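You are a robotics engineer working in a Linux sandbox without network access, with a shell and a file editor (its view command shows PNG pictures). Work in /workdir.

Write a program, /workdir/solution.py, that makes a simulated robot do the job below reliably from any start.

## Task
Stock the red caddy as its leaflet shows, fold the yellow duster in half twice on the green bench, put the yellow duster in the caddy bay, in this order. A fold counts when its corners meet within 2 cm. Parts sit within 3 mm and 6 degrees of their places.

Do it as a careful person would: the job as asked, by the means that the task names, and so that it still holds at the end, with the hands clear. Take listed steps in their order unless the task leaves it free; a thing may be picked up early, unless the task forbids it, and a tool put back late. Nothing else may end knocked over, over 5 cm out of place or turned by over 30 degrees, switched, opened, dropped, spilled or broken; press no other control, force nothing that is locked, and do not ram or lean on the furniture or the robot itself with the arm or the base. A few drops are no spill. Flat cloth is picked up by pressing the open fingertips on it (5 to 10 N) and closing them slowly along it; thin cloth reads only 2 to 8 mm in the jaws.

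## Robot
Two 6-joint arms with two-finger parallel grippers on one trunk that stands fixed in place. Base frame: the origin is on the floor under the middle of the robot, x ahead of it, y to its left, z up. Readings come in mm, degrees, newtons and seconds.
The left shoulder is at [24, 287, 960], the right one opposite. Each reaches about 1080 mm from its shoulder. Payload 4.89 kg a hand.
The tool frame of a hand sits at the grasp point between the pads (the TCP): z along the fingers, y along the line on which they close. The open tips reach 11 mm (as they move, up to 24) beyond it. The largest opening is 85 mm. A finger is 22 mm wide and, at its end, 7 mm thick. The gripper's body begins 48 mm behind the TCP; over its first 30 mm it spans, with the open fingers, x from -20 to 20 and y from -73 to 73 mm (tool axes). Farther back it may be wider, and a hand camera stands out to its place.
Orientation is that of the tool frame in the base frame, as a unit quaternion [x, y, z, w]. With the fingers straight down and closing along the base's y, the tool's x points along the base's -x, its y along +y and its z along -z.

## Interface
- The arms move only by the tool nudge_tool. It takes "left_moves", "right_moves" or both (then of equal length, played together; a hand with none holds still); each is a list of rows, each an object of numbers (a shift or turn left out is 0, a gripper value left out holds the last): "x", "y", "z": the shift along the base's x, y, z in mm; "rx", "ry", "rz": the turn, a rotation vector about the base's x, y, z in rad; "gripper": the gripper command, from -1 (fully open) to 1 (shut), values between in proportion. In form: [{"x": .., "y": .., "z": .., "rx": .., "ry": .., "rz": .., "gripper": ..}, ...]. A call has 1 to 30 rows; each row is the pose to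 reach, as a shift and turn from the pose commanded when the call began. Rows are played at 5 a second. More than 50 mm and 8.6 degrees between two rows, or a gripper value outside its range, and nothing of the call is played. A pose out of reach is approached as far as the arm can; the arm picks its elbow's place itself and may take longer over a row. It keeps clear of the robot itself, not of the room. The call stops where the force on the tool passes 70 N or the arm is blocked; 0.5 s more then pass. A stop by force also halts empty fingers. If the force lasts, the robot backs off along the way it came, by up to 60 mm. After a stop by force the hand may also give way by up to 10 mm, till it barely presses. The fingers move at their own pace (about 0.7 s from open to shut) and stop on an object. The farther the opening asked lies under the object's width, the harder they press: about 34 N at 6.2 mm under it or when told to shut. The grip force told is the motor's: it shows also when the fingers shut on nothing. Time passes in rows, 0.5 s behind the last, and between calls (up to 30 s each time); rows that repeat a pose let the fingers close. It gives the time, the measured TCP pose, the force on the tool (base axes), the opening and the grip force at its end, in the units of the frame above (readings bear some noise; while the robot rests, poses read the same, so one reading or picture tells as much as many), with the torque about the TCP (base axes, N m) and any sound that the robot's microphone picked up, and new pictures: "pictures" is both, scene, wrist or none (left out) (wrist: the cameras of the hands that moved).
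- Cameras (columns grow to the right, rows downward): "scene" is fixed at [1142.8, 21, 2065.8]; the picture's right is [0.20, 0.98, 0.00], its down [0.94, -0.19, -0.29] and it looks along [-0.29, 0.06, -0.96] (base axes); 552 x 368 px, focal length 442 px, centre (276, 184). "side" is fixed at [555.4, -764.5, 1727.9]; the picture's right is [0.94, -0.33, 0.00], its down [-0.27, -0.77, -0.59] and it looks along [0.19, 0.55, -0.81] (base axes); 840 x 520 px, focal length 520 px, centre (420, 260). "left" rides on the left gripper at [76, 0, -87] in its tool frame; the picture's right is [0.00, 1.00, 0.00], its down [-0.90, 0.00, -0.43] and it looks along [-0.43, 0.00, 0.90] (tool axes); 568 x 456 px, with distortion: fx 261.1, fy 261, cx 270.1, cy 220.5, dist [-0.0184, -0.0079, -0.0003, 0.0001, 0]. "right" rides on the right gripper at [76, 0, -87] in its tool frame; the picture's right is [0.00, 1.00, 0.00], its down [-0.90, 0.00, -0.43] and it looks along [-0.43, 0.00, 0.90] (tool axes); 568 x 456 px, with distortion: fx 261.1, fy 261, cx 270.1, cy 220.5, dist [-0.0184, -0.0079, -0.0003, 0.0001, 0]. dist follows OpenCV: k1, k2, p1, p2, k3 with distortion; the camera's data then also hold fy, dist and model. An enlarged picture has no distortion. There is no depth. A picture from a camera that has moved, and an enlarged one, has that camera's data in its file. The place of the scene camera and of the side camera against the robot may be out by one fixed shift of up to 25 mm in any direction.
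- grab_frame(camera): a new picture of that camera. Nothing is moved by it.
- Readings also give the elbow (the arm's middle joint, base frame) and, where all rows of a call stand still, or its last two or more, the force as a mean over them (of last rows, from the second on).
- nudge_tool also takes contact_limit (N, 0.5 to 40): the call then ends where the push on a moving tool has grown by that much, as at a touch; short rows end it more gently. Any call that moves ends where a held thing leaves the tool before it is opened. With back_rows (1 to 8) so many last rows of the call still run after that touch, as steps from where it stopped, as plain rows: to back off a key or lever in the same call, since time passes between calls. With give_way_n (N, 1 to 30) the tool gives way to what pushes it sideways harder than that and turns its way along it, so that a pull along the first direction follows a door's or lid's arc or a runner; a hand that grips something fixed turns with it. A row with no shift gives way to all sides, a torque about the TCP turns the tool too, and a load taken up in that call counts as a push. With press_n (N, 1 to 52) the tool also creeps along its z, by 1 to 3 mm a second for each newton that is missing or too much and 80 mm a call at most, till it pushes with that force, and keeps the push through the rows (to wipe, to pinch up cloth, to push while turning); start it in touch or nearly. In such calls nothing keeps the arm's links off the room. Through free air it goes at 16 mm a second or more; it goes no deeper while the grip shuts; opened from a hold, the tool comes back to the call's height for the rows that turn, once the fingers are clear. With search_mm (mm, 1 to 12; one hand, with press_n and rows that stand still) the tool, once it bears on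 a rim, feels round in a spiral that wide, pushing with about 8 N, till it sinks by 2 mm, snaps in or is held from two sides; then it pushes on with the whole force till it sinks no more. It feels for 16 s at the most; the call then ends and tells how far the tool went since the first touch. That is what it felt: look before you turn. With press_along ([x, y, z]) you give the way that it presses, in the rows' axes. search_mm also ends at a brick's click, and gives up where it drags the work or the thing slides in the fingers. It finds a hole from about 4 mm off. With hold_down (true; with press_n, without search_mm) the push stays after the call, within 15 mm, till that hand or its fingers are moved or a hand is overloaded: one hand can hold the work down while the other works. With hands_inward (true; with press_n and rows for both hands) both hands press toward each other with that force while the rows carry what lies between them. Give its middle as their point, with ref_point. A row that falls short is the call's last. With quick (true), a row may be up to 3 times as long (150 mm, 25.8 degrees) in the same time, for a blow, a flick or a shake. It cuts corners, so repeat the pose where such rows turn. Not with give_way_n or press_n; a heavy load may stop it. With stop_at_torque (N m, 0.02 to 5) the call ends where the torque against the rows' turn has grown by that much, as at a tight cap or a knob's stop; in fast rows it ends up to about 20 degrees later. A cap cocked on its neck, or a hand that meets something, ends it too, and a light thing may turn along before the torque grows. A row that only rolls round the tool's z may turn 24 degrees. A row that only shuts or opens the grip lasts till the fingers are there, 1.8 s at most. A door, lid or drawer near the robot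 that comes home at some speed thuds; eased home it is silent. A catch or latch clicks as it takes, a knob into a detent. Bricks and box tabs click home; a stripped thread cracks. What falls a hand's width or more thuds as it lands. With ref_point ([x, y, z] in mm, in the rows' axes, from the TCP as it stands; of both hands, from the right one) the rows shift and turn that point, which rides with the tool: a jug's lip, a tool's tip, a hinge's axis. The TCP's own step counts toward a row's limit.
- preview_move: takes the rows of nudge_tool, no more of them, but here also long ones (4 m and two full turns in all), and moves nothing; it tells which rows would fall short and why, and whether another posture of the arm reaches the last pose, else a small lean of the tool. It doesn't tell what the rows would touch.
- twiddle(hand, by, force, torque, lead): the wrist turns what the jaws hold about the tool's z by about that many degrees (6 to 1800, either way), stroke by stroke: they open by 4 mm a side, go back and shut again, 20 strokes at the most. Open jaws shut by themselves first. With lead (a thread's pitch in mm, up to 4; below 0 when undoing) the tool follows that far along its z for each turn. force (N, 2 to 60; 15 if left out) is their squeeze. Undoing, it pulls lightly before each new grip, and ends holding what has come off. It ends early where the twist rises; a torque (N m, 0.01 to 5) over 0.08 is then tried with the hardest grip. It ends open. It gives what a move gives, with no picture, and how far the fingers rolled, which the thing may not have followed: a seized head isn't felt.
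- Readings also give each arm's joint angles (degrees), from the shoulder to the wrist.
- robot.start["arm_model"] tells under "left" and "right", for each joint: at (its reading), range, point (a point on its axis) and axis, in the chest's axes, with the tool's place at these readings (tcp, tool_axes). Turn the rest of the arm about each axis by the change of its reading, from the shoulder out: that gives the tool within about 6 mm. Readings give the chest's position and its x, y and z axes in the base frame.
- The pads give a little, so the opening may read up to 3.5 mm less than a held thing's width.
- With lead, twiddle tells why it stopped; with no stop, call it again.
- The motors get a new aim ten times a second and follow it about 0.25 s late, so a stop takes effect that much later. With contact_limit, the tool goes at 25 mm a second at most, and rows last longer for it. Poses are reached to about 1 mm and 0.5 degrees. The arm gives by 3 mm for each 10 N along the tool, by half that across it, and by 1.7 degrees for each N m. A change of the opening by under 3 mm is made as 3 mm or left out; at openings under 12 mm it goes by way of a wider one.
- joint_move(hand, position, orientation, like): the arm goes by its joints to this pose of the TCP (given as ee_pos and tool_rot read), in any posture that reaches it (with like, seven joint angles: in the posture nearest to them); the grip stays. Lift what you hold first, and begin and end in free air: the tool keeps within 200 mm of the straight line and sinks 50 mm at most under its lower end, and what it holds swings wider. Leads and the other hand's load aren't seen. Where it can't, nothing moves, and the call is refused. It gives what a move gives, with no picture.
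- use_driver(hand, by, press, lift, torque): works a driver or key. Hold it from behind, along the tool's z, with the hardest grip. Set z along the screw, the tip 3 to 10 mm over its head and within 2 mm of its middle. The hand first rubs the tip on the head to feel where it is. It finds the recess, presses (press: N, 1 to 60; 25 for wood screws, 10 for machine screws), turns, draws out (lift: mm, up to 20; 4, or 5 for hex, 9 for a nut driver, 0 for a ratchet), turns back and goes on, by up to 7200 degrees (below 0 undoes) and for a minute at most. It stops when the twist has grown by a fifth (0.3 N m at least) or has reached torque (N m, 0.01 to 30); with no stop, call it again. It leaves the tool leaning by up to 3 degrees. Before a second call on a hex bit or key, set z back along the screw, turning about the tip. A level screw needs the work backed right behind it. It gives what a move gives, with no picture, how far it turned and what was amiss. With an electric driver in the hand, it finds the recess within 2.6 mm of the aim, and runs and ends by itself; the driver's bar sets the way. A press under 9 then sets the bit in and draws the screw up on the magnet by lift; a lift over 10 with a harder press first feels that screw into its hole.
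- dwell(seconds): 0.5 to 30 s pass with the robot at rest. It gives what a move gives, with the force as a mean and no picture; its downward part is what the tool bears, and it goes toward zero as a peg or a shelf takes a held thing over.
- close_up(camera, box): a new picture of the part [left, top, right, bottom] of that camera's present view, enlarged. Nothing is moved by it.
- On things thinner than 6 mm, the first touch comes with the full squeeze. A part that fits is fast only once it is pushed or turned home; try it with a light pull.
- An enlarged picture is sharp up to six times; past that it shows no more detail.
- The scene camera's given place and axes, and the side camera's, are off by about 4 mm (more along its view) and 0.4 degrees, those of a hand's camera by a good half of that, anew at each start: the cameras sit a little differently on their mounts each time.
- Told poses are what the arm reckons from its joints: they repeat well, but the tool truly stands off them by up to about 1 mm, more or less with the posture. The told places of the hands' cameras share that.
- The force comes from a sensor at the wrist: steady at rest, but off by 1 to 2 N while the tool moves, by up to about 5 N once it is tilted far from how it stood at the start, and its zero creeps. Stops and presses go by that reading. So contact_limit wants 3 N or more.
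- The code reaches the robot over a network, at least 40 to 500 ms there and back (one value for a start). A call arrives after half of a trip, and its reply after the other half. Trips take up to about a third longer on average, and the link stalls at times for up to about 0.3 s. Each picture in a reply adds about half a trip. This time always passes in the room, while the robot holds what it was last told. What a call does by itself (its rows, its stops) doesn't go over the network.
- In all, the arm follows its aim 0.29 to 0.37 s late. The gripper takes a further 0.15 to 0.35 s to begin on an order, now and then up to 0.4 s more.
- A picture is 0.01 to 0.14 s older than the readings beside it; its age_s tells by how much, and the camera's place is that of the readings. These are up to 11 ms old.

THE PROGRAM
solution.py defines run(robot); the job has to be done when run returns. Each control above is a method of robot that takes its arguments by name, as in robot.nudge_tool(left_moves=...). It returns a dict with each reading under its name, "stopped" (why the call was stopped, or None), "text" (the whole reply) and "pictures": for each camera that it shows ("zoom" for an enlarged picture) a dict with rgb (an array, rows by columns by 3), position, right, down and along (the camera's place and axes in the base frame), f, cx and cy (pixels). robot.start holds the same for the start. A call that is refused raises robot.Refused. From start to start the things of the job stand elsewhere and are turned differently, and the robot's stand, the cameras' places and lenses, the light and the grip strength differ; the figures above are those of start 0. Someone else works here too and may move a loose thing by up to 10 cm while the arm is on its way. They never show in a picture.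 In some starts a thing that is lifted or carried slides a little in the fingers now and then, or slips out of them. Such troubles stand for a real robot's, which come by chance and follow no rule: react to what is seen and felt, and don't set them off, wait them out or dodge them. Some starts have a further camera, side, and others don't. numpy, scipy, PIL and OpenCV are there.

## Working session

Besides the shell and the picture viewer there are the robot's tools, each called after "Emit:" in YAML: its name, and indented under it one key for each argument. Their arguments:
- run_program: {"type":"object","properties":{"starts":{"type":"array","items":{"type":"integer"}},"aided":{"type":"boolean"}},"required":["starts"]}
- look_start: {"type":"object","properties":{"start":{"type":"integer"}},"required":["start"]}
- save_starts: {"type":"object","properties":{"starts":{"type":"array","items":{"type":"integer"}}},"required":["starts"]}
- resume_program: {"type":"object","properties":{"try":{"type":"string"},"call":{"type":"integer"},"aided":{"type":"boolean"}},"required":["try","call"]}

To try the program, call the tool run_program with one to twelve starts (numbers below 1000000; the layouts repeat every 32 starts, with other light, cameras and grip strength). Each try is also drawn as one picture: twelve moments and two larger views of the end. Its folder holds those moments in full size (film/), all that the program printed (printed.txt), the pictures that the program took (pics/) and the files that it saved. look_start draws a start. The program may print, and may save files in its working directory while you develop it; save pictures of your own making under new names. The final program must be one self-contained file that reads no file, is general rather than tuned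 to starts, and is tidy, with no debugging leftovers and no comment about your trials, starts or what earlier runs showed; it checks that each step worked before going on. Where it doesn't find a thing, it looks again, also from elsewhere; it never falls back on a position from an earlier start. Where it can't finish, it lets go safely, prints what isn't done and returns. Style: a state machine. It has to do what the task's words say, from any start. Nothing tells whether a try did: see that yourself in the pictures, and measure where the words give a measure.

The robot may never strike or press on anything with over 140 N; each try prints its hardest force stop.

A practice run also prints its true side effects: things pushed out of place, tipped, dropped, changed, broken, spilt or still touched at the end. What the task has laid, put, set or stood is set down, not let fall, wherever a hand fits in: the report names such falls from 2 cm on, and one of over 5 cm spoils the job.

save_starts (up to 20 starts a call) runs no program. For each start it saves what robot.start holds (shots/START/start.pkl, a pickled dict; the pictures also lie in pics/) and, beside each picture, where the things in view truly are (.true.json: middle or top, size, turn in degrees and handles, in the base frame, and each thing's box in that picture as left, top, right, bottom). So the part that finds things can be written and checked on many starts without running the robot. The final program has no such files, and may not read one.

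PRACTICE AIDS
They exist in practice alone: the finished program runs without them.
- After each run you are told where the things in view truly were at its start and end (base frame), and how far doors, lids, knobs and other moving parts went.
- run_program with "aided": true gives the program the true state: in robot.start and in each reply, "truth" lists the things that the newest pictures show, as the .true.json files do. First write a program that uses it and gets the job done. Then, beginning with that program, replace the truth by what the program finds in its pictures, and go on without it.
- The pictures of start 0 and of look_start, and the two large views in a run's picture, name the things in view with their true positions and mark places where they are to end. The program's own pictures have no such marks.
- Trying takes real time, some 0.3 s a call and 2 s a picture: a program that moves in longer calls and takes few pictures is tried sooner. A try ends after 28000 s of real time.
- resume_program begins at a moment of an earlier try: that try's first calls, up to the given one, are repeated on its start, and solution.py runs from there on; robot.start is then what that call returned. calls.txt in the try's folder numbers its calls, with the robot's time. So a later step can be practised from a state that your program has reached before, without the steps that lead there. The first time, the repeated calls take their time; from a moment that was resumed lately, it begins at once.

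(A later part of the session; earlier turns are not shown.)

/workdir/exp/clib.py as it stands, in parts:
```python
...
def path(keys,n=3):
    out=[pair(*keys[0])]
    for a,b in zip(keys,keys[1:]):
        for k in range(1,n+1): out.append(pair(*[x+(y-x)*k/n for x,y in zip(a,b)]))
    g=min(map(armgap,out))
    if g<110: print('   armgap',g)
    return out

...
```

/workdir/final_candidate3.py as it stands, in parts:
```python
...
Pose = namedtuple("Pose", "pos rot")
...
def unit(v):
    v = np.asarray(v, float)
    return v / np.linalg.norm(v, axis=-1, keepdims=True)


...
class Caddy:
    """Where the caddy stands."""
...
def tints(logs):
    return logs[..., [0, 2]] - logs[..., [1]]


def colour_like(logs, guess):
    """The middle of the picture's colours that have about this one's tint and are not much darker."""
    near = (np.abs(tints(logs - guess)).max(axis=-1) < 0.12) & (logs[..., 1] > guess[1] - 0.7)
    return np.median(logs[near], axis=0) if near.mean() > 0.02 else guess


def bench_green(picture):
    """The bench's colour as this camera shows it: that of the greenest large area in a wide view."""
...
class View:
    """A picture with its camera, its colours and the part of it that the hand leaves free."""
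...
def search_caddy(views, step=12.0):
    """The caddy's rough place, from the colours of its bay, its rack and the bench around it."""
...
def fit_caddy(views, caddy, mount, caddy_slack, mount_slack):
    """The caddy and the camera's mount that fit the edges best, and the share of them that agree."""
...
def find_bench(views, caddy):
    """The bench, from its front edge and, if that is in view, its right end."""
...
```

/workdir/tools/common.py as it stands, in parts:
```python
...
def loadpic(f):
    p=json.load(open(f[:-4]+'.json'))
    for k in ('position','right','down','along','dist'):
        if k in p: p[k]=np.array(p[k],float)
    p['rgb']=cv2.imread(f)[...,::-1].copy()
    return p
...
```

View /workdir/runs/103_start3069/film.png

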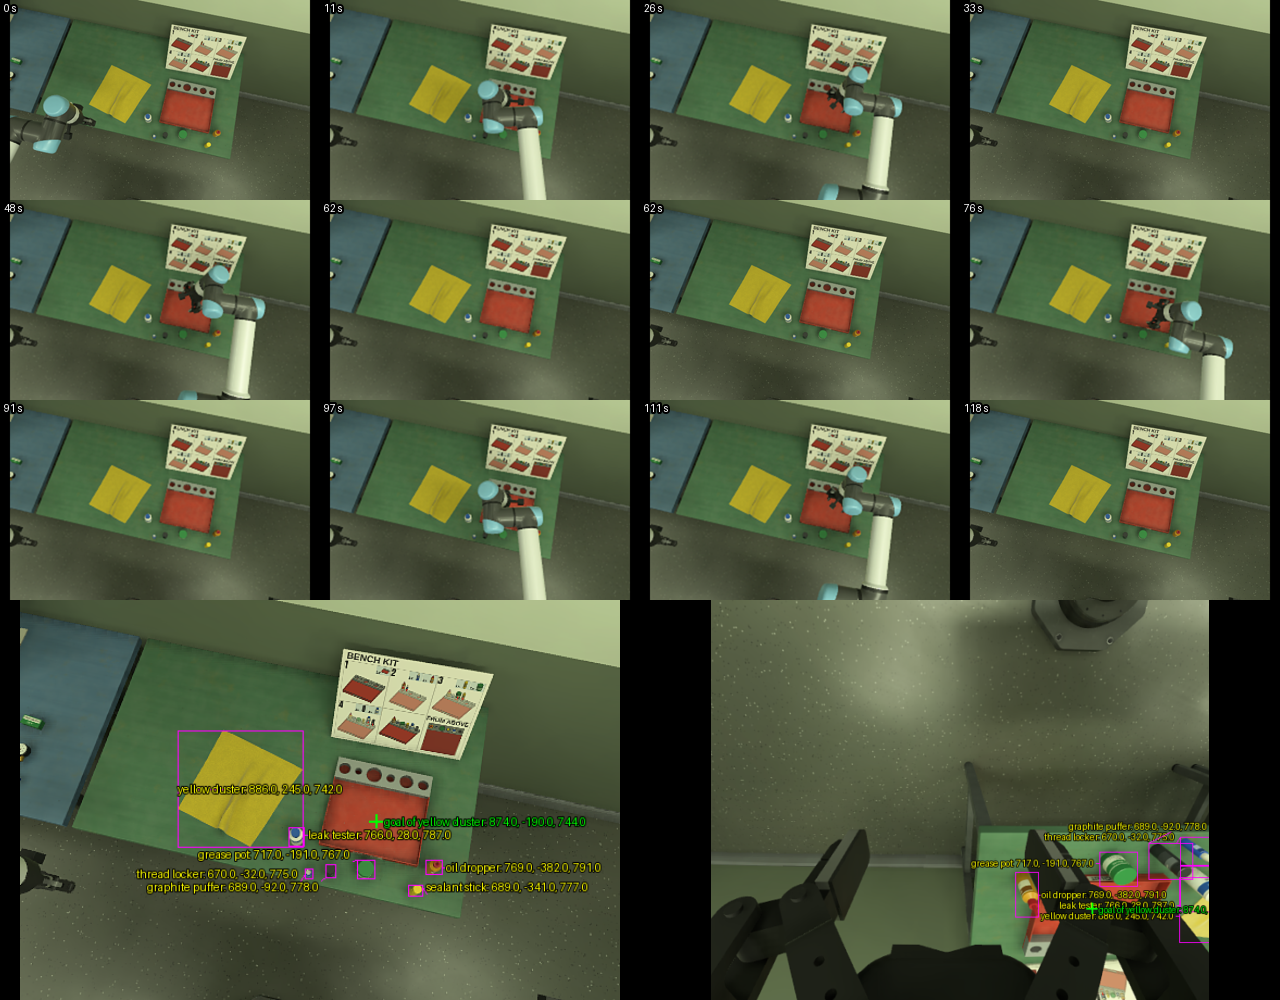

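```bash
cd /workdir && cat src/40_view.py
```

```text
# ---------------------------------------------------------------- pictures

# A colour is a stretch between two points in (red / green, blue / green), as logarithms and
# against the bench's green in the same picture, and the width of that stretch.
COLOURS = {
    "bench": ((-0.04, -0.03), (0.05, 0.03), 0.08),
    "green": ((-0.28, -0.18), (-0.70, -0.50), 0.08),
    "grey": ((0.27, 0.17), (0.35, 0.27), 0.10),
    "yellow": ((0.40, -0.45), (0.50, -1.80), 0.10),
    "orange": ((0.66, -0.30), (0.82, -1.40), 0.10),
    "red": ((1.00, 0.05), (1.90, 0.45), 0.16),
    "blue": ((-0.50, 0.95), (0.00, 0.72), 0.15),
}


def smoothed(picture):
    return cv2.GaussianBlur(np.asarray(picture["rgb"], np.float32), (0, 0), 0.7) + 4


def tints(logs):
    return logs[..., [0, 2]] - logs[..., [1]]


def colour_like(logs, guess):
    """The middle of the picture's colours that have about this one's tint and are not much darker."""
    near = (np.abs(tints(logs - guess)).max(axis=-1) < 0.12) & (logs[..., 1] > guess[1] - 0.7)
    return np.median(logs[near], axis=0) if near.mean() > 0.02 else guess


def bench_green(picture):
    """The bench's colour as this camera shows it: that of the greenest large area in a wide view."""
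    logs = np.log(smoothed(picture))
    greenness = -tints(logs).max(axis=-1)
    low, high = np.percentile(greenness, [92, 98])
    guess = np.median(logs[(greenness >= low) & (greenness <= high)], axis=0)
    return colour_like(logs, colour_like(logs, guess))


def sample(image, pixels):
    """The image's values at these pixels; zero outside it."""
    flat = pixels.reshape(-1, 2).astype(np.float32)
    rows = np.pad(flat, ((0, -len(flat) % 1024), (0, 0))).reshape(-1, 1024, 2)
    values = cv2.remap(image, rows, None, cv2.INTER_LINEAR)
    return values.reshape((-1,) + image.shape[2:])[:len(flat)].reshape(pixels.shape[:-1] + image.shape[2:])


class View:
    """A picture with its camera, its colours and the part of it that the hand leaves free."""

    def __init__(self, picture, green, hand=None, opening=0.0, mount=np.zeros(6)):
        self.told = Pose(np.array(picture["position"], float),
                         np.column_stack([unit(picture[axis]) for axis in ("right", "down", "along")]))
        self.focal = np.array([picture["f"], picture.get("fy", picture["f"])], float)
        self.centre = np.array([picture["cx"], picture["cy"]], float) - 0.5
        self.lens = tuple(picture.get("dist", (0.0,) * 5))
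        self.remount(mount)
        self.rgb = smoothed(picture)
        self.greenness = self.rgb[..., 1] - self.rgb[..., 0]
        self.likeness = self.sort_colours(green)
        self.free = np.ones(self.rgb.shape[:2], np.float32)
        self.free[:2] = self.free[-2:] = self.free[:, :2] = self.free[:, -2:] = 0
        if hand is not None:
            self.hide(hand, opening)

    def remount(self, mount):
        """Correct the camera's place by a shift and a turn in its own axes."""
        self.eye = self.told.pos + self.told.rot @ mount[:3]
        self.axes = self.told.rot @ Rotation.from_rotvec(np.radians(mount[3:])).as_matrix()

    def sort_colours(self, green):
        logs = np.log(self.rgb)
        logs -= colour_like(logs, green)
        tint = tints(logs)
        weights = {}
        for name, (a, b, width) in COLOURS.items():
            a, b = np.float32(a), np.float32(b)
            share = np.clip((tint - a) @ (b - a) / ((b - a) @ (b - a)), 0, 1)
            weights[name] = (1 + ((tint - a - share[..., None] * (b - a)) ** 2).sum(axis=2) / width ** 2) ** -2
        total = sum(weights.values()) + 1e-3
        likeness = {name: weight / total for name, weight in weights.items()}
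        light = logs.max(axis=2)
        likeness["black"] = np.maximum(likeness["grey"] * np.clip((0.45 - light) / 0.5, 0, 1),
                                       np.clip((-0.55 - light) / 0.35, 0, 1))
        likeness["white"] = likeness["grey"] * np.clip((light + 0.3) / 0.4, 0, 1)
        return likeness

    def hide(self, hand, opening):
        for corners in box_corners(hand_boxes(opening)):
            local = (hand.pos + corners @ hand.rot.T - self.eye) @ self.axes
            if local[:, 2].min() > 8:
                pixels = self.centre + self.focal * local[:, :2] / local[:, 2:]
                cv2.fillConvexPoly(self.free, cv2.convexHull(np.round(pixels).astype(np.int32)), 0)
        self.free = cv2.erode(self.free, np.ones((5, 5)))

    def project(self, points):
        x, y, z = np.moveaxis((points - self.eye) @ self.axes, -1, 0)
        z = np.maximum(z, 0.5 * np.hypot(x, y) + 1e-6)
        x, y = x / z, y / z
        k1, k2, p1, p2, k3 = self.lens
        square = x * x + y * y
        gain = 1 + square * (k1 + square * (k2 + square * k3))
        bent = (x * gain + 2 * p1 * x * y + p2 * (square + 2 * x * x),
                y * gain + 2 * p2 * x * y + p1 * (square + 2 * y * y))
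        return np.stack(bent, axis=-1) * self.focal + self.centre

    def shows(self, points):
        return sample(self.free, self.project(points))

    def colour(self, name, points):
        """How much these points look like the colour; zero where they are not in view."""
        pixels = self.project(points)
        return sample(self.likeness[name], pixels) * sample(self.free, pixels)

    def edges(self, points, tangents, reach, gauge):
        """The pixels where `gauge` changes most across the given lines, the normals and the change."""
        pixels = self.project(points)
        normals = unit((self.project(points + tangents) - pixels)[:, ::-1] * [1, -1])
        offsets = np.arange(-reach - 1.0, reach + 1.01, 0.25)
        line = pixels[:, None] + offsets[:, None] * normals[:, None]
        values = sample(gauge, line)
        change = np.abs(values[:, 8:] - values[:, :-8])
        peak = change.max(axis=1)
        weights = (change - 0.8 * peak[:, None]).clip(min=0)
        weights *= np.abs(offsets[4:-4] - offsets[4:-4][change.argmax(axis=1), None]) < 1.6
        found = weights @ offsets[4:-4] / (weights.sum(axis=1) + 1e-9)
        clear = (sample(self.free, line).min(axis=1) > 0.9) & (np.abs(found) < reach - 0.6)
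        return pixels + found[:, None] * normals, normals, peak * clear


def mean_colour(views, name, points):
    """How much the points look like the colour, in the views that show them."""
    return (sum(view.colour(name, points) for view in views)
            / np.maximum(sum(view.shows(points) for view in views), 1.0))


# ---------------------------------------------------------------- finding the caddy and the bench

WORK_AREA = ((520.0, 1120.0), (-700.0, 700.0))


def search_caddy(views, step=12.0):
    """The caddy's rough place, from the colours of its bay, its rack and the bench around it."""
    (x0, x1), (y0, y1) = WORK_AREA
    places = grid(np.arange(x0, x1, step), np.arange(y0, y1, step), [BENCH_Z])
    marks = (("red", 1.0, grid(np.linspace(-98, 98, 5), np.linspace(-138, 138, 6), [14])),
             ("grey", 0.5, grid([113, 169], np.linspace(-140, 140, 6), [RIM_HEIGHT])),
             ("red", -0.7, np.vstack([grid([-128, 192], np.linspace(-140, 140, 5), [14]),
                                      grid(np.linspace(-100, 100, 5), [-168, 168], [14])])))
    for headings in (np.arange(-40.0, 41.0, 10.0), np.arange(-44.0, 45.0, 2.0)):
        scores = np.array([sum(weight * mean_colour(views, name, places[:, None] + local @ axes).mean(axis=1)
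                               for name, weight, local in marks)
                           for axes in (Caddy(0, 0, heading).axes for heading in headings)])
        row, column = np.unravel_index(scores.argmax(), scores.shape)
        best = places[column]
        places = best + grid(*[np.arange(-18.0, 19.0, 3.0)] * 2, [0.0])
    return Caddy(best[0], best[1], headings[row]) if scores.max() > 0.75 else None


def caddy_edges(view, caddy, reach):
    """Points on the caddy's outline and on its holes' rims, and what the view shows across them."""
    u, v, _ = caddy.to_local(view.eye)
    crosswise, lengthwise = np.arange(-140.0, 141.0, 7.0), np.arange(CADDY_NEAR + 8, CADDY_FAR - 6, 7.0)
    ends = np.vstack([grid([CADDY_FAR], crosswise, [RIM_HEIGHT * (u < CADDY_FAR)]),
                      grid([CADDY_NEAR], crosswise, [RIM_HEIGHT * (u > CADDY_NEAR)]),
                      grid([BAY_HALF[0]], crosswise, [RIM_HEIGHT if u > BAY_HALF[0] else FLOOR_HEIGHT])])
    sides = np.vstack([grid(lengthwise, [sign * CADDY_HALF_WIDTH], [RIM_HEIGHT * (sign * v < CADDY_HALF_WIDTH)])
                       for sign in (-1, 1)])
    ring = np.array([toward(angle) for angle in range(0, 360, 15)])
    rims = np.vstack([[HOLE_ROW, bottle.hole, HOLE_RIM_HEIGHT] + bottle.hole_radius * ring for bottle in BOTTLES])
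    lines = ((ends, toward(90), view.greenness), (sides, toward(0), view.greenness),
             (rims, np.tile(left_of(ring), (len(BOTTLES), 1)), view.rgb[..., 1]))
    found = [(local, *view.edges(caddy.to_base(local), tangents @ caddy.axes, reach, gauge))
             for local, tangents, gauge in lines]
    return [np.concatenate(part) for part in zip(*found)]


def fit_caddy(views, caddy, mount, caddy_slack, mount_slack):
    """The caddy and the camera's mount that fit the edges best, and the share of them that agree."""
    values = start = np.concatenate([caddy.place, mount])
    slack = np.concatenate([caddy_slack * np.array([1.0, 1.0, 0.3]), mount_slack * np.repeat([1.0, 0.1], 3)])

    def misses(candidate):
        gaps = []
        for view, (local, pixels, normals) in zip(views, matches):
            view.remount(candidate[3:])
            gaps.append(((view.project(Caddy(*candidate[:3]).to_base(local)) - pixels) * normals).sum(axis=1))
        return np.concatenate(gaps)

    def costs(candidate, scale):
        gaps = misses(candidate) / scale
        return np.concatenate([0.5 * np.sign(gaps) * np.sqrt(np.log1p(gaps ** 2)), (candidate - start) / slack])

    for reach in (8.0, 4.0, 2.5, 2.5):
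        caddy, matches, shown = Caddy(*values[:3]), [], 0
        for view in views:
            view.remount(values[3:])
            local, pixels, normals, change = caddy_edges(view, caddy, reach)
            matches.append([part[change > 6] for part in (local, pixels, normals)])
            shown += view.shows(caddy.to_base(local)).sum()
        values = least_squares(costs, values, x_scale=slack, args=(reach / 8,)).x
    return Caddy(*values[:3]), values[3:], (np.abs(misses(values)) < 1.0).sum() / max(shown, 60)


def green_begins(views, starts, inward, length):
    """On lines that run inward from the starts, the points where the bench's green is seen to begin."""
    points = starts[:, None] + np.arange(length)[:, None] * inward
    green = ndimage.uniform_filter1d(mean_colour(views, "bench", points), 9)
    shown = ndimage.minimum_filter1d(sum(view.shows(points) for view in views), 31) > 0.9
    rise = (green[:, 10:] - green[:, :-10]) * shown[:, 5:-5]
    lines, steepest = np.arange(len(starts)), rise.argmax(axis=1)
    clear = (rise.max(axis=1) > 0.5) & (green[lines, (steepest - 12).clip(0)] < 0.3)
    return points[lines, steepest + 5][clear]


def find_bench(views, caddy):
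    """The bench, from its front edge and, if that is in view, its right end."""
    x, y, _ = caddy.origin
    front = green_begins(views, grid([x - 400], y + np.arange(-250, 600, 10.0), [BENCH_Z]), toward(0), 400)
    end = green_begins(views, grid(x + np.arange(-200, 200, 10.0), [y - 600], [BENCH_Z]), toward(90), 440)
    if len(front) < 20:
        return None
    slope, offset = siegelslopes(front[:, 0], front[:, 1])
    end_y = np.median(end[:, 1]) if len(end) > 15 else y - 600
    return Bench((offset + slope * end_y, end_y), -np.degrees(np.arctan(slope)))
```

```bash
cd /workdir && cat src/10_base.py && sed -n 1,130p src/70_stock.py
```

```text
"""Stock the red caddy, fold the yellow duster in half twice and lay it in the caddy's bay.

Lengths are in mm, angles in degrees, places in the robot's base frame.
"""
from collections import Counter, namedtuple
from enum import Enum, auto
from itertools import product

import cv2
import numpy as np
from scipy import ndimage
from scipy.optimize import least_squares
from scipy.spatial import KDTree
from scipy.spatial.transform import Rotation
from scipy.stats import siegelslopes

SIDES = ("left", "right")
UP = np.array([0.0, 0.0, 1.0])
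DOWN = [0.0, 0.0, -1.0]
BENCH_Z = 740.0

# The caddy in its own axes: from the bay's middle on the bench, toward the rack, leftward, up.
BAY_HALF = (107.3, 146.0)
CADDY_NEAR, CADDY_FAR, CADDY_HALF_WIDTH = -111.1, 175.7, 150.3
FLOOR_HEIGHT, RIM_HEIGHT, HOLE_RIM_HEIGHT = 3.8, 25.2, 24.0
HOLE_ROW = 141.2

# profile: (radius, height) from the foot up; bands: (from, to, colour) along the height;
# grips: heights at which the pads may take it; hole: its place along the rack and its radius.
Bottle = namedtuple("Bottle", "name profile bands grips hole hole_radius")
BOTTLES = (  # in the order of the leaflet's steps
    Bottle("oil dropper", ((17, 0), (17, 60), (9.3, 70), (9.3, 82), (5, 82), (1.8, 102)),
           ((0, 70, "orange"), (70, 102, "red")), (48, 52), 124.0, 17.9),
    Bottle("thread locker", ((9.5, 0), (9.5, 48), (7, 48), (7, 56), (3, 70)),
           ((0, 48, "blue"), (48, 70, "white")), (45,), 80.0, 10.4),
    Bottle("grease pot", ((23, 0), (23, 37), (24, 37), (24, 54), (23, 55)),
           ((0, 55, "green"),), (46,), 30.0, 23.9),
    Bottle("sealant stick", ((12, 0), (12, 74), (11, 75)),
           ((0, 75, "yellow"),), (58, 64), -22.0, 12.9),
    Bottle("leak tester", ((20, 0), (20, 66), (13, 76), (13, 94)),
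           ((0, 76, "white"), (76, 94, "blue")), (52, 57), -72.0, 20.9),
    Bottle("graphite puffer", ((14.5, 0), (14.5, 74.5), (13, 76)),
           ((0, 76, "black"),), (58, 65), -125.0, 15.4),
)

# Where shape and colour do not tell a bottle's top from its foot, a band on its label does:
# the heights that it runs between, and whether it is lighter (1) or darker (-1) than the rest.
LABEL_BANDS = {"grease pot": (12, 23, 1), "sealant stick": (40, 49, -1), "graphite puffer": (46, 56, 1)}

Pose = namedtuple("Pose", "pos rot")
Stand = namedtuple("Stand", "foot axis")


class Setback(Exception):
    """A step did not work; the state machine decides how to go on."""


# ---------------------------------------------------------------- geometry

def unit(v):
    v = np.asarray(v, float)
    return v / np.linalg.norm(v, axis=-1, keepdims=True)


def span(a, b):
    """The distance between two points as seen from above."""
    return float(np.hypot(a[0] - b[0], a[1] - b[1]))


def level(v):
    return unit([v[0], v[1], 0.0])


def toward(heading):
    return np.array([np.cos(np.radians(heading)), np.sin(np.radians(heading)), 0.0])


def heading_of(v):
    return float(np.degrees(np.arctan2(v[1], v[0])))


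def left_of(v):
    return np.cross(UP, v)


def above(point, height):
    """The point at this height over the bench."""
    return np.array([point[0], point[1], BENCH_Z + height])


def turn(axis, angle):
    return Rotation.from_rotvec(unit(axis) * np.radians(angle)).as_matrix()


def rotation_between(a, b):
    return Rotation.from_matrix(b @ a.T).as_rotvec()


def blend(a, b, share):
    rot = Rotation.from_rotvec(share * rotation_between(a.rot, b.rot)).as_matrix() @ a.rot
    return Pose(a.pos + share * (b.pos - a.pos), rot)


def shifted(pose, by):
    return Pose(pose.pos + by, pose.rot)


def tool_axes(ahead, tilt, up=UP):
    """Fingers pointing against `up`, leaned toward `ahead`; the camera is on the side ahead."""
    sin, cos = np.sin(np.radians(tilt)), np.cos(np.radians(tilt))
    x, z = ahead * cos + up * sin, ahead * sin - up * cos
    return np.column_stack([x, np.cross(z, x), z])


def across(axis):
    """Two unit vectors square to the axis and to each other."""
    first = unit(np.cross(axis, [0.0, 1.0, 0.0] if abs(axis[2]) > 0.7 else UP))
    return first, np.cross(axis, first)


def ring_around(axis, count):
    """Evenly spread unit vectors square to the axis."""
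    first, second = across(axis)
    angles = np.linspace(0, 2 * np.pi, count, endpoint=False)
    return np.outer(np.cos(angles), first) + np.outer(np.sin(angles), second)


def bottle_radius(bottle):
    return max(radius for radius, _ in bottle.profile)


def bottle_height(bottle):
    return bottle.profile[-1][1]


def radius_at(bottle, height):
    radii, heights = np.transpose(bottle.profile)
    return np.interp(height, heights, radii, left=-1.0, right=-1.0)


def upright(stand):
    return stand.axis[2] > 0.99


def middle_of(bottle, stand):
    return stand.foot + bottle_height(bottle) / 2 * stand.axis


class Bench:
    """The bench: its front right corner and the heading from its front edge inward."""

    def __init__(self, corner, heading):
        self.corner, self.heading = above(corner, 0.0), heading
        self.inward, self.left = toward(heading), toward(heading + 90)

    def depth(self, points):
        return (points - self.corner) @ self.inward

    def inset(self, points):
        """How far these places lie inside the front edge and the right end."""
        return np.minimum(self.depth(points), (points - self.corner) @ self.left)

    def at_depth(self, point, depth):
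        """The place level with this point that lies so far in from the edge."""
        return above(point + (depth - self.depth(point)) * self.inward, 0.0)


class Caddy:
    """Where the caddy stands."""

    def __init__(self, x, y, heading):
        self.place = np.array([x, y, heading], float)
        self.origin = above((x, y), 0.0)
        self.ahead = toward(heading)
        self.axes = np.array([self.ahead, left_of(self.ahead), UP])

    def to_base(self, local):
        return self.origin + np.asarray(local, float) @ self.axes

    def to_local(self, points):
        return (np.asarray(points, float) - self.origin) @ self.axes.T

    def seat(self, bottle):
        """Where this bottle's foot belongs."""
        return self.to_base([HOLE_ROW, bottle.hole, FLOOR_HEIGHT])

    def covers(self, points, margin=0.0):
        u, v, _ = np.moveaxis(self.to_local(points), -1, 0)
        return ((u > CADDY_NEAR - margin) & (u < CADDY_FAR + margin)
                & (np.abs(v) < CADDY_HALF_WIDTH + margin))

    def ground(self, points):
        """The height of what a thing would rest on at these places."""
        on_rack = self.to_local(points)[..., 0] > BAY_HALF[0]
        return BENCH_Z + self.covers(points) * np.where(on_rack, RIM_HEIGHT, FLOOR_HEIGHT)

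    def buries(self, points):
        """Which of these points lie inside the bench or the rack."""
        in_hole = np.any([np.linalg.norm((points - self.seat(bottle))[:, :2], axis=1) < bottle.hole_radius
                          for bottle in BOTTLES], axis=0)
        return points[:, 2] < np.where(in_hole, BENCH_Z, self.ground(points)) - 3




# ---------------------------------------------------------------- the states that stock the caddy

# Views of the caddy and what stands around it: the target in its axes, distance, heading and tilt.
SURVEY_VIEWS = (((-58, -89, 0), 406, -80, 25), ((-82, 89, 0), 406, 100, 25),
                ((94, 34, 0), 274, 45, 25), ((-70, 0, 0), 330, 180, 25))
LEFT_HAND_VIEWS = (((40, -20, 0), 330, -80, 25), ((60, 60, 0), 300, -20, 25))
RETRY_TURNS = (0, 20, -20)
ROLL_FORCE, SEATING_FORCE = 4.0, 7.0
INSIDE_HOLE = 15.5  # with the hand no more than this over its place, the bottle's foot has passed the rim
SURE_MATCH = 0.33


def offset_between(bottle, a, b):
    """How far either end of the bottle lies from one stand to the other."""
    top = bottle_height(bottle) * (a.axis - b.axis)
    return max(np.linalg.norm(a.foot - b.foot), np.linalg.norm(a.foot - b.foot + top))


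def carried_along(pose, old, new):
    """The pose that is to the new stand what this one is to the old."""
    spin = Rotation.from_rotvec(np.cross(old.axis, new.axis)).as_matrix()
    return Pose(new.foot + spin @ (pose.pos - old.foot), spin @ pose.rot)


class Stocking:
    """Takes the bottles to their holes, one after the other."""

    def __init__(self, place):
        self.place, self.rig = place, place.rig
        self.seated, self.looks = set(), Counter()
        self.vain_searches, self.tried_spots = 0, []  # since a bottle was last taken
        self.bottle = self.plan = self.held = self.last_place = None

    # ---- helpers

    def waiting(self):
        return [bottle for bottle in BOTTLES if bottle not in self.seated]

    def survey_views(self, side, layout):
        """Views of places in the caddy's axes; each time that they are asked for, from other angles."""
        caddy, offset = self.place.caddy, RETRY_TURNS[self.looks[layout] % len(RETRY_TURNS)]
        self.looks[layout] += 1
        return [self.place.look_from(side, caddy.to_base(target), distance, caddy.place[2] + heading + offset, tilt)
                for target, distance, heading, tilt in layout]

    def views_around(self, target):
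        side = "right" if target[1] < self.place.caddy.origin[1] + 300 else "left"
        outward = heading_of(target - SHOULDER[side])
        views = [self.place.look_from(side, above(target, 20.0), 280.0, outward + heading, 40)
                 for heading in (-95, 0, 90)]
        self.follow_caddy(views, side)
        return views

    def free_places(self, bottle, centre, radius, ruled_out):
        """The places around the centre that are on the bench, not ruled out and not taken by another bottle."""
        places = around(centre, radius)
        places = places[(self.place.bench.inset(places) > 3)
                        & (self.place.caddy.to_local(places)[:, 0] < CADDY_FAR + 40)]
        taken = [(stand.foot, bottle_radius(other) + 5)
                 for other, stand in self.place.stands.items() if other != bottle]
        for spot, size in taken + [(spot, 100.0) for spot in ruled_out]:
            places = places[np.linalg.norm((places - spot)[:, :2], axis=1) > size]
        return places

    def sight(self, bottle, views, centre, radius, fallen=False, ruled_out=()):
        """The bottle's stand around the centre as these views show it (or None), and its match."""
        places = self.free_places(bottle, centre, radius, ruled_out)
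        if not len(places):
            return None, 0.0
        room = self.place.room(without=bottle)
        found = [find_standing(bottle, views, room, places)]
        if fallen:
            stand, score = find_fallen(bottle, views, room, places)
            found.append((stand, 0.9 * score * (not upright(stand))))
        stand, score = best_of(found)
        return (stand, score) if score > least_match(bottle) else (None, 0.0)

    def follow(self, bottle, view):
        """The bottle's stand in a close view: where it was last, or where it has rolled or was moved to."""
        last = self.place.stands[bottle]
        if not upright(last):
            stand, score = refine(bottle, last, [view], [left_of(last.axis)], [UP])
            return stand if score > least_match(bottle) else None
        stand, score = refine(bottle, last, [view], np.eye(3)[:2])
        return stand if score > SURE_MATCH else self.sight(bottle, [view], last.foot, 120.0)[0]

    def in_seat(self, bottle, views, least=0.0):
        offset, score = seat_match(bottle, views, self.place.caddy)
        return score > max(least, least_match(bottle)) and offset < 5

    def follow_caddy(self, views, side):
        """Take note if the caddy was pushed or moved; gives whether these views show it where it is noted."""
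        place = self.place
        starts = [place.caddy, search_caddy(views) or place.caddy]
        (near, _, near_share), (far, _, far_share) = (fit_caddy(views, start, place.mounts[side], 10.0, 0.05)
                                                      for start in starts)
        caddy, share = (far, far_share) if far_share > near_share + 0.1 else (near, near_share)
        if share > 0.45 and max(span(caddy.seat(bottle), place.caddy.seat(bottle)) for bottle in BOTTLES) > 2:
            place.caddy = caddy
            place.stands.update({bottle: Stand(caddy.seat(bottle), UP) for bottle in self.seated})
        return share > 0.45 or near_share > 0.27 and span(near.origin, place.caddy.origin) < 5

    def holds(self):
        """Whether the jaws are still shut on the bottle's body."""
        width = 2 * radius_at(self.bottle, self.plan.grasp.height)
        return abs(self.rig.opening(self.plan.side) - width) < 4 and self.rig.squeezes(self.plan.side)

    def make_plan(self):
        """Into its hole if it is the bottle's turn and one grasp will do; else to a spare place first."""
        bottle, stand = self.bottle, self.place.stands[self.bottle]
        room = self.place.room(without=bottle)
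        spare = [goal for goal in spare_stands(room, bottle) if not upright(stand) or span(goal.foot, stand.foot) > 40]
        if not upright(stand):
            goal_sets = [spare, spare_stands(room, bottle, (150, 210)), spare_stands(room, bottle, (-30, 30))]
        elif bottle == self.waiting()[0]:
            goal_sets = [[Stand(self.place.caddy.seat(bottle), UP)], spare]
        else:
            goal_sets = [spare]
        return first_plan(room, bottle, stand, goal_sets)

    # ---- states

    def find_caddy(self):
        place = self.place
        caddy = search_caddy(place.overview())
        for y in (-150.0, -400.0, 100.0):
            if caddy is None:
                place.go_alone("right", Pose(np.array([680.0, y, 1100.0]), tool_axes(toward(0), 25)))
```

```bash
cd /workdir && sed -n 126,175p src/70_stock.py; cat src/60_place.py src/80_job.py; grep -n "green" src/20_arm.py src/50_cloth.py src/75_fold.py; cat tools/cast.py; cat tools/common.py; cat runs/103_start3069/pics/006_right.json
```

```text
        place = self.place
        caddy = search_caddy(place.overview())
        for y in (-150.0, -400.0, 100.0):
            if caddy is None:
                place.go_alone("right", Pose(np.array([680.0, y, 1100.0]), tool_axes(toward(0), 25)))
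                caddy = search_caddy([place.look("right")])
        if caddy is None:
            raise Setback("the caddy is not to be seen")
        place.caddy, place.bench = caddy, Bench(caddy.to_base([-300, -600, 0]), caddy.place[2])
        return State.SURVEY

    def survey(self):
        place = self.place
        views = self.survey_views("right", SURVEY_VIEWS)
        caddy, mount, share = fit_caddy(views, search_caddy(views) or place.caddy, np.zeros(6), 20.0, 2.5)
        bench = find_bench(views, caddy)
        if share < 0.7 or bench is None:
            raise Setback("the caddy and the bench's edge do not show clearly")
        place.caddy, place.bench, place.mounts["right"] = caddy, bench, mount
        for bottle in sorted(BOTTLES, key=lambda bottle: -bottle_radius(bottle)):
            stand, _ = self.sight(bottle, views, caddy.origin, 450.0)
            if stand:
                place.stands[bottle] = stand
        _, mount, share = fit_caddy(self.survey_views("left", LEFT_HAND_VIEWS), caddy, np.zeros(6), 0.5, 2.5)
        if share > 0.6:
            place.mounts["left"] = mount
        return State.CHOOSE_BOTTLE

    def choose_bottle(self):
        if not self.waiting():
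            return State.INSPECT_RACK
        self.bottle = self.waiting()[0]
        return State.HOVER if self.bottle in self.place.stands else State.SEARCH_BENCH

    def hover(self):
        """Come over the bottle, until it is seen to rest where the plan has it."""
        place, bottle = self.place, self.bottle
        for _ in range(5):
            stand = place.stands[bottle]
            self.last_place = middle_of(bottle, stand)
            self.plan = plan = self.make_plan()
            if plan is None:
                return State.ROLL_CLEAR if abs(stand.axis[2]) < 0.3 else State.MAKE_ROOM
            lift = bottle_points(bottle, stand)[:, 2].max() + 40 - plan.pick.pos[2]
            place.go_alone(plan.side, shifted(plan.pick, lift * UP), 2 * bottle_radius(bottle) + plan.grasp.slack)
            seen = self.follow(bottle, place.look(plan.side))
            if seen is None:
                return State.SEARCH_NEARBY
            place.stands[bottle] = seen
            if offset_between(bottle, seen, stand) < (4 if upright(stand) else 7):


# ---------------------------------------------------------------- what the robot knows of its place

PARKED = {"left": Pose(np.array([480.0, 520.0, 1050.0]), tool_axes(toward(180), 0)),
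          "right": Pose(np.array([440.0, -560.0, 1050.0]), tool_axes(toward(180), 0))}
SAFE_Z = BENCH_Z + 135


class Workplace:
    """The robot at its bench, and where the things were last seen."""

    def __init__(self, robot):
        self.rig = Rig(robot)
        self.greens = {camera: bench_green(picture) for camera, picture in robot.start["pictures"].items()}
        self.mounts = {side: np.zeros(6) for side in SIDES}
        self.caddy = self.bench = None
        self.stands = {}

    def room(self, without=None):
        return Room(self.caddy, self.bench,
                    {bottle: stand for bottle, stand in self.stands.items() if bottle != without})

    def park(self, sides=SIDES):
        goals = {side: PARKED[side] for side in sides
                 if np.linalg.norm(self.rig.pose(side).pos - PARKED[side].pos) > 20}
        if goals:
            self.rig.travel(goals, SAFE_Z)

    def go_alone(self, side, pose, opening=WIDEST_OPENING):
        """Take one empty hand somewhere, with the other one out of its way."""
        self.park([other for other in SIDES if other != side])
        self.rig.travel({side: pose}, SAFE_Z, opening)

    def rise(self, sides, height):
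        """Lift the hands straight up until their fingertips are this high over the bench."""
        for _ in range(3):
            poses = {side: self.rig.pose(side) for side in sides}
            if not self.rig.move({side: [shifted(pose, max(BENCH_Z + height - lowest_point(pose, 0.0), 0.0) * UP)]
                                  for side, pose in poses.items()}, pace=25.0):
                return
        raise Setback("a hand cannot be lifted")

    def look(self, side):
        return View(self.rig.picture(side), self.greens[side], self.rig.pose(side), self.rig.opening(side),
                    self.mounts[side])

    def look_from(self, side, target, distance, heading, tilt):
        self.go_alone(side, viewpoint(self.room(), side, target, distance, heading, tilt))
        return self.look(side)

    def overview(self):
        """The fixed cameras' views, with the arms drawn back."""
        self.park()
        return [View(self.rig.picture(camera), green) for camera, green in self.greens.items() if camera not in SIDES]


# ---------------------------------------------------------------- the state machine

# For each state: its action, the state that follows a setback, and how often it may be entered.
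# Only states that begin with empty hands have a limit, so the run never ends with a thing held.
Step = namedtuple("Step", "action after_setback most_visits", defaults=[np.inf])


def steps_of(stocking, folding):
    return {
        State.FIND_CADDY: Step(stocking.find_caddy, State.FIND_CADDY, 4),
        State.SURVEY: Step(stocking.survey, State.FIND_CADDY),
        State.CHOOSE_BOTTLE: Step(stocking.choose_bottle, State.FINISH),
        State.HOVER: Step(stocking.hover, State.SEARCH_NEARBY, 36),
        State.GRASP: Step(stocking.grasp, State.LET_GO),
        State.CARRY: Step(stocking.carry, State.LET_GO),
        State.LOWER: Step(stocking.lower, State.LET_GO),
        State.RELEASE: Step(stocking.release, State.LET_GO),
        State.LET_GO: Step(stocking.let_go, State.SEARCH_NEARBY),
        State.ROLL_CLEAR: Step(stocking.roll_clear, State.MAKE_ROOM, 12),
        State.MAKE_ROOM: Step(stocking.make_room, State.SEARCH_NEARBY, 8),
        State.SEARCH_NEARBY: Step(stocking.search_nearby, State.SEARCH_BENCH),
        State.SEARCH_BENCH: Step(stocking.search_bench, State.SEARCH_BENCH, 12),
        State.INSPECT_RACK: Step(stocking.inspect_rack, State.INSPECT_RACK, 8),
        State.SEARCH_DUSTER: Step(folding.search_duster, State.SEARCH_DUSTER, 5),
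        State.MEASURE_DUSTER: Step(folding.measure_duster, State.SEARCH_DUSTER),
        State.PINCH_CORNERS: Step(folding.pinch_corners, State.DROP_CLOTH, 10),
        State.FOLD_SIDEWAYS: Step(folding.fold_sideways, State.DROP_CLOTH),
        State.ALIGN: Step(folding.align, State.DROP_CLOTH, 24),
        State.FOLD_AWAY: Step(folding.fold_away, State.DROP_CLOTH, 6),
        State.PAT_CORNER: Step(folding.pat_corner, State.DROP_CLOTH),
        State.STOW: Step(folding.stow, State.DROP_CLOTH, 4),
        State.INSPECT_BAY: Step(folding.inspect_bay, State.SEARCH_DUSTER, 3),
        State.DROP_CLOTH: Step(folding.drop_cloth, State.MEASURE_DUSTER),
    }


def left_undone(stocking, folding):
    undone = [f"the {bottle.name} is not in its hole" for bottle in stocking.waiting()]
    if not folding.sheet or folding.sheet.folds() != 2:
        undone.append("the duster is not folded twice")
    if not folding.stowed():
        undone.append("the duster is not in the bay")
    return undone


def run(robot):
    place = Workplace(robot)
    stocking, folding = Stocking(place), Folding(place)
    steps, visits = steps_of(stocking, folding), Counter()
    state = State.FIND_CADDY
    while state is not State.FINISH and visits[state] < steps[state].most_visits:
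        visits[state] += 1
        try:
            state = steps[state].action()
        except (Setback, robot.Refused) as setback:
            print(f"{state.name}: {setback}")
            state = steps[state].after_setback
    try:
        place.park()
    except (Setback, robot.Refused) as setback:
        print(f"The hands could not be drawn back: {setback}")
    undone = left_undone(stocking, folding)
    print("Not done: " + "; ".join(undone) + "." if undone else "The job is done.")
import sys; sys.path.insert(0,'/workdir/tools')
from S import *
import pickle, json, os
np.set_printoptions(precision=2,suppress=True,linewidth=200)
def load(n):
    s=pickle.load(open('/workdir/shots/%s/start.pkl'%n,'rb')); T={}
    for f in glob.glob('/workdir/shots/%s/pics/*.true.json'%n):
        for t in json.load(open(f))['things']: T[t['name']]=t
    return s,T
def where(t): return np.array(t.get('centre') or t.get('top'))
def hand(s,side): return Pose(np.array(s[side+'_ee_pos'],float),Rotation.from_quat(s[side+'_tool_rot']).as_matrix())
def view(s,cam):
    p=s["pictures"][cam]; return View(p,bench_green(p),hand(s,cam),85.) if cam in SIDES else View(p,bench_green(p))
def bench_points(T):
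    bay=where(T['caddy bay']); c=Caddy(bay[0],bay[1],0)
    P=grid(np.arange(bay[0]-210,bay[0]+170,8.),np.arange(bay[1]-280,bay[1]+800,8.),[740])
    P=P[~c.covers(P,15)]
    if 'yellow duster' in T: P=P[np.linalg.norm(P-where(T['yellow duster']),axis=1)>215]
    return c,P
STARTS=sorted(map(int,os.listdir('/workdir/shots')))
if __name__=='__main__':
    R=[]
    for n in STARTS:
        s,T=load(n); c,P=bench_points(T)
        for cam in s['pictures']:
            v=view(s,cam); ok=v.shows(P)>0.9
            if ok.sum()<100: continue
            L=np.log(sample(v.rgb,v.project(P[ok]))); m=np.median(L,axis=0)
            B=c.to_base(grid(np.linspace(-80,80,9),np.linspace(-120,120,9),[4])); k=v.shows(B)>.9
            red=np.median(v.colour('red',B[k])) if k.sum()>10 else np.nan
            R.append((n,cam,np.median(L[:,1]-L[:,0]),np.median(L[:,1]-L[:,2]),m[1],np.median(v.colour('bench',P[ok])),red))
    pickle.dump(R,open('/tmp/cast.pkl','wb'))
    for cam in ('left','right','scene','side'):
        A=np.array([r[2:] for r in R if r[1]==cam]); print(cam,len(A)); print(np.nanpercentile(A,[0,2,10,50,90,98,100],axis=0).T)
    for r in sorted(R,key=lambda r:r[5])[:12]: print(r[:2],np.array(r[2:]))
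    print()
    for r in sorted(R,key=lambda r:r[2])[:12]: print(r[:2],np.array(r[2:]))
import pickle, cv2, numpy as np, json, sys, glob, os
from mont import mont
def load(s):
    d=pickle.load(open(f'/workdir/shots/{s}/start.pkl','rb'))
    T={}
    for f in glob.glob(f'/workdir/shots/{s}/pics/*.true.json'):
        for t in json.load(open(f))['things']: T[t['name']]=t
    return d,T
def loadpic(f):
    p=json.load(open(f[:-4]+'.json'))
    for k in ('position','right','down','along','dist'):
        if k in p: p[k]=np.array(p[k],float)
    p['rgb']=cv2.imread(f)[...,::-1].copy()
    return p
def proj(p,X):
    d=np.asarray(X,float)-p['position']
    z=d@p['along']; x=d@p['right']/z; y=d@p['down']/z
    if 'dist' in p:
        k1,k2,p1,p2,k3=p['dist']; r2=x*x+y*y; g=1+k1*r2+k2*r2*r2+k3*r2**3
        x,y=x*g+2*p1*x*y+p2*(r2+2*x*x),y*g+p1*(r2+2*y*y)+2*p2*x*y
    return np.stack([p['cx']+p['f']*x,p['cy']+p.get('fy',p['f'])*y],-1)
def rect(p,x0,x1,y0,y1,z,s=1):
    xs=np.arange(x1,x0,-1/s); ys=np.arange(y1,y0,-1/s)
    X=np.stack(np.broadcast_arrays(xs[:,None],ys[None,:],z),-1)
    uv=(proj(p,X)-0.5).astype(np.float32)
    return cv2.remap(p['rgb'],uv[...,0],uv[...,1],cv2.INTER_CUBIC)
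{"position": [810.7, -213.5, 1141.5], "right": [-0.986, -0.1666, 0.0], "down": [-0.1666, 0.986, 0.0071], "along": [-0.0012, 0.007, -1.0], "f": 261.1, "cx": 270.1, "cy": 220.5, "fy": 261.0, "dist": [-0.0184, -0.0079, -0.0003, 0.0001, 0], "model": "radial", "age_s": 0.048}
```

```bash
cd /workdir && cat tools/S.py tools/mont.py; cat > /tmp/d1.py <<'E'
import sys; sys.path.insert(0,'/workdir/tools')
from S import *
from common import loadpic
import json
np.set_printoptions(precision=2,suppress=True,linewidth=200)
D='/workdir/runs/103_start3069/pics/'
def handof(p):
    R=np.column_stack([unit(p[a]) for a in ('right','down','along')])
    M=np.column_stack([unit([0,1,0]),unit([-.9,0,-.43]),unit([-.43,0,.9])])
    rot=R@M.T
    return Pose(p['position']-rot@np.array([76,0,-87.]),rot)
g={c:bench_green(loadpic(D+'000_%s.png'%c)) for c in ('left','right','scene','side')}
for c in g: print(c,np.exp(g[c]),tints(g[c]))
vs=[]
for n in ('006','009','011','014'):
    p=loadpic(D+n+'_right.png'); v=View(p,g['right'],handof(p),85.); vs.append(v)
    l=colour_like(np.log(v.rgb),g['right']); print(n,np.exp(l),tints(l), 'own', np.exp(bench_green(p)),tints(bench_green(p)))
c=search_caddy(vs); print('search',c and c.place)
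caddy,mount,share=fit_caddy(vs,c or Caddy(874,-190,0),np.zeros(6),20.,2.5); print(caddy.place,mount,share)
b=find_bench(vs,caddy); print(b and (b.corner,b.heading))
top=np.hstack([cv2.imread(D+'000_right.png')]+[cv2.imread(D+n+'_right.png') for n in ('006','009')])
bot=np.hstack([cv2.imread(D+'000_left.png')]+[cv2.cvtColor((v.likeness['bench']*255).astype(np.uint8),cv2.COLOR_GRAY2BGR) for v in vs[:2]])
cv2.imwrite('/tmp/d1.png',cv2.resize(np.vstack([top,bot]),None,fx=.75,fy=.75,interpolation=cv2.INTER_AREA))
E
python3 /tmp/d1.py
```

```text
import glob
exec(''.join(open(f).read() for f in sorted(glob.glob('/workdir/src/[1-8]*.py'))))
import cv2, numpy as np, sys
def mont(ims,cols):
    h=max(i.shape[0] for i in ims); w=max(i.shape[1] for i in ims)
    rows=(len(ims)+cols-1)//cols
    o=np.zeros((rows*h,cols*w,3),np.uint8)
    for k,i in enumerate(ims):
        o[k//cols*h:k//cols*h+i.shape[0],k%cols*w:k%cols*w+i.shape[1]]=i
    return o
if __name__=='__main__':
    out,cols,scale=sys.argv[1],int(sys.argv[2]),float(sys.argv[3])
    ims=[]
    for f in sys.argv[4:]:
        i=cv2.imread(f); i=cv2.resize(i,None,fx=scale,fy=scale,interpolation=cv2.INTER_AREA if scale<1 else cv2.INTER_CUBIC)
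        cv2.putText(i,f.split('/')[-1][:-4],(4,14),0,0.45,(0,0,255),1); ims.append(i)
    cv2.imwrite(out,mont(ims,cols))
left [ 88.45 136.53  87.76] [-0.43 -0.44]
right [ 96.99 100.85  70.59] [-0.04 -0.36]
scene [ 66.81 105.71  71.45] [-0.46 -0.39]
side [ 71.99 104.44  66.02] [-0.37 -0.46]
006 [114.93 118.53  84.81] [-0.03 -0.33] own [110.37 148.65  92.8 ] [-0.3  -0.47]
009 [102.67 105.23  76.52] [-0.02 -0.32] own [ 86.33 118.04  72.53] [-0.31 -0.49]
011 [141.14 144.95 113.14] [-0.03 -0.25] own [ 86.98 117.86  72.98] [-0.3  -0.48]
014 [101.01 104.5   74.89] [-0.03 -0.33] own [ 95.9  127.95  79.56] [-0.29 -0.48]
search [ 865. -193.    0.]
[ 873.28 -189.15    0.22] [ 0.23 -1.16 -1.41 -0.2   0.04 -0.11] 0.975049604669843
None
```

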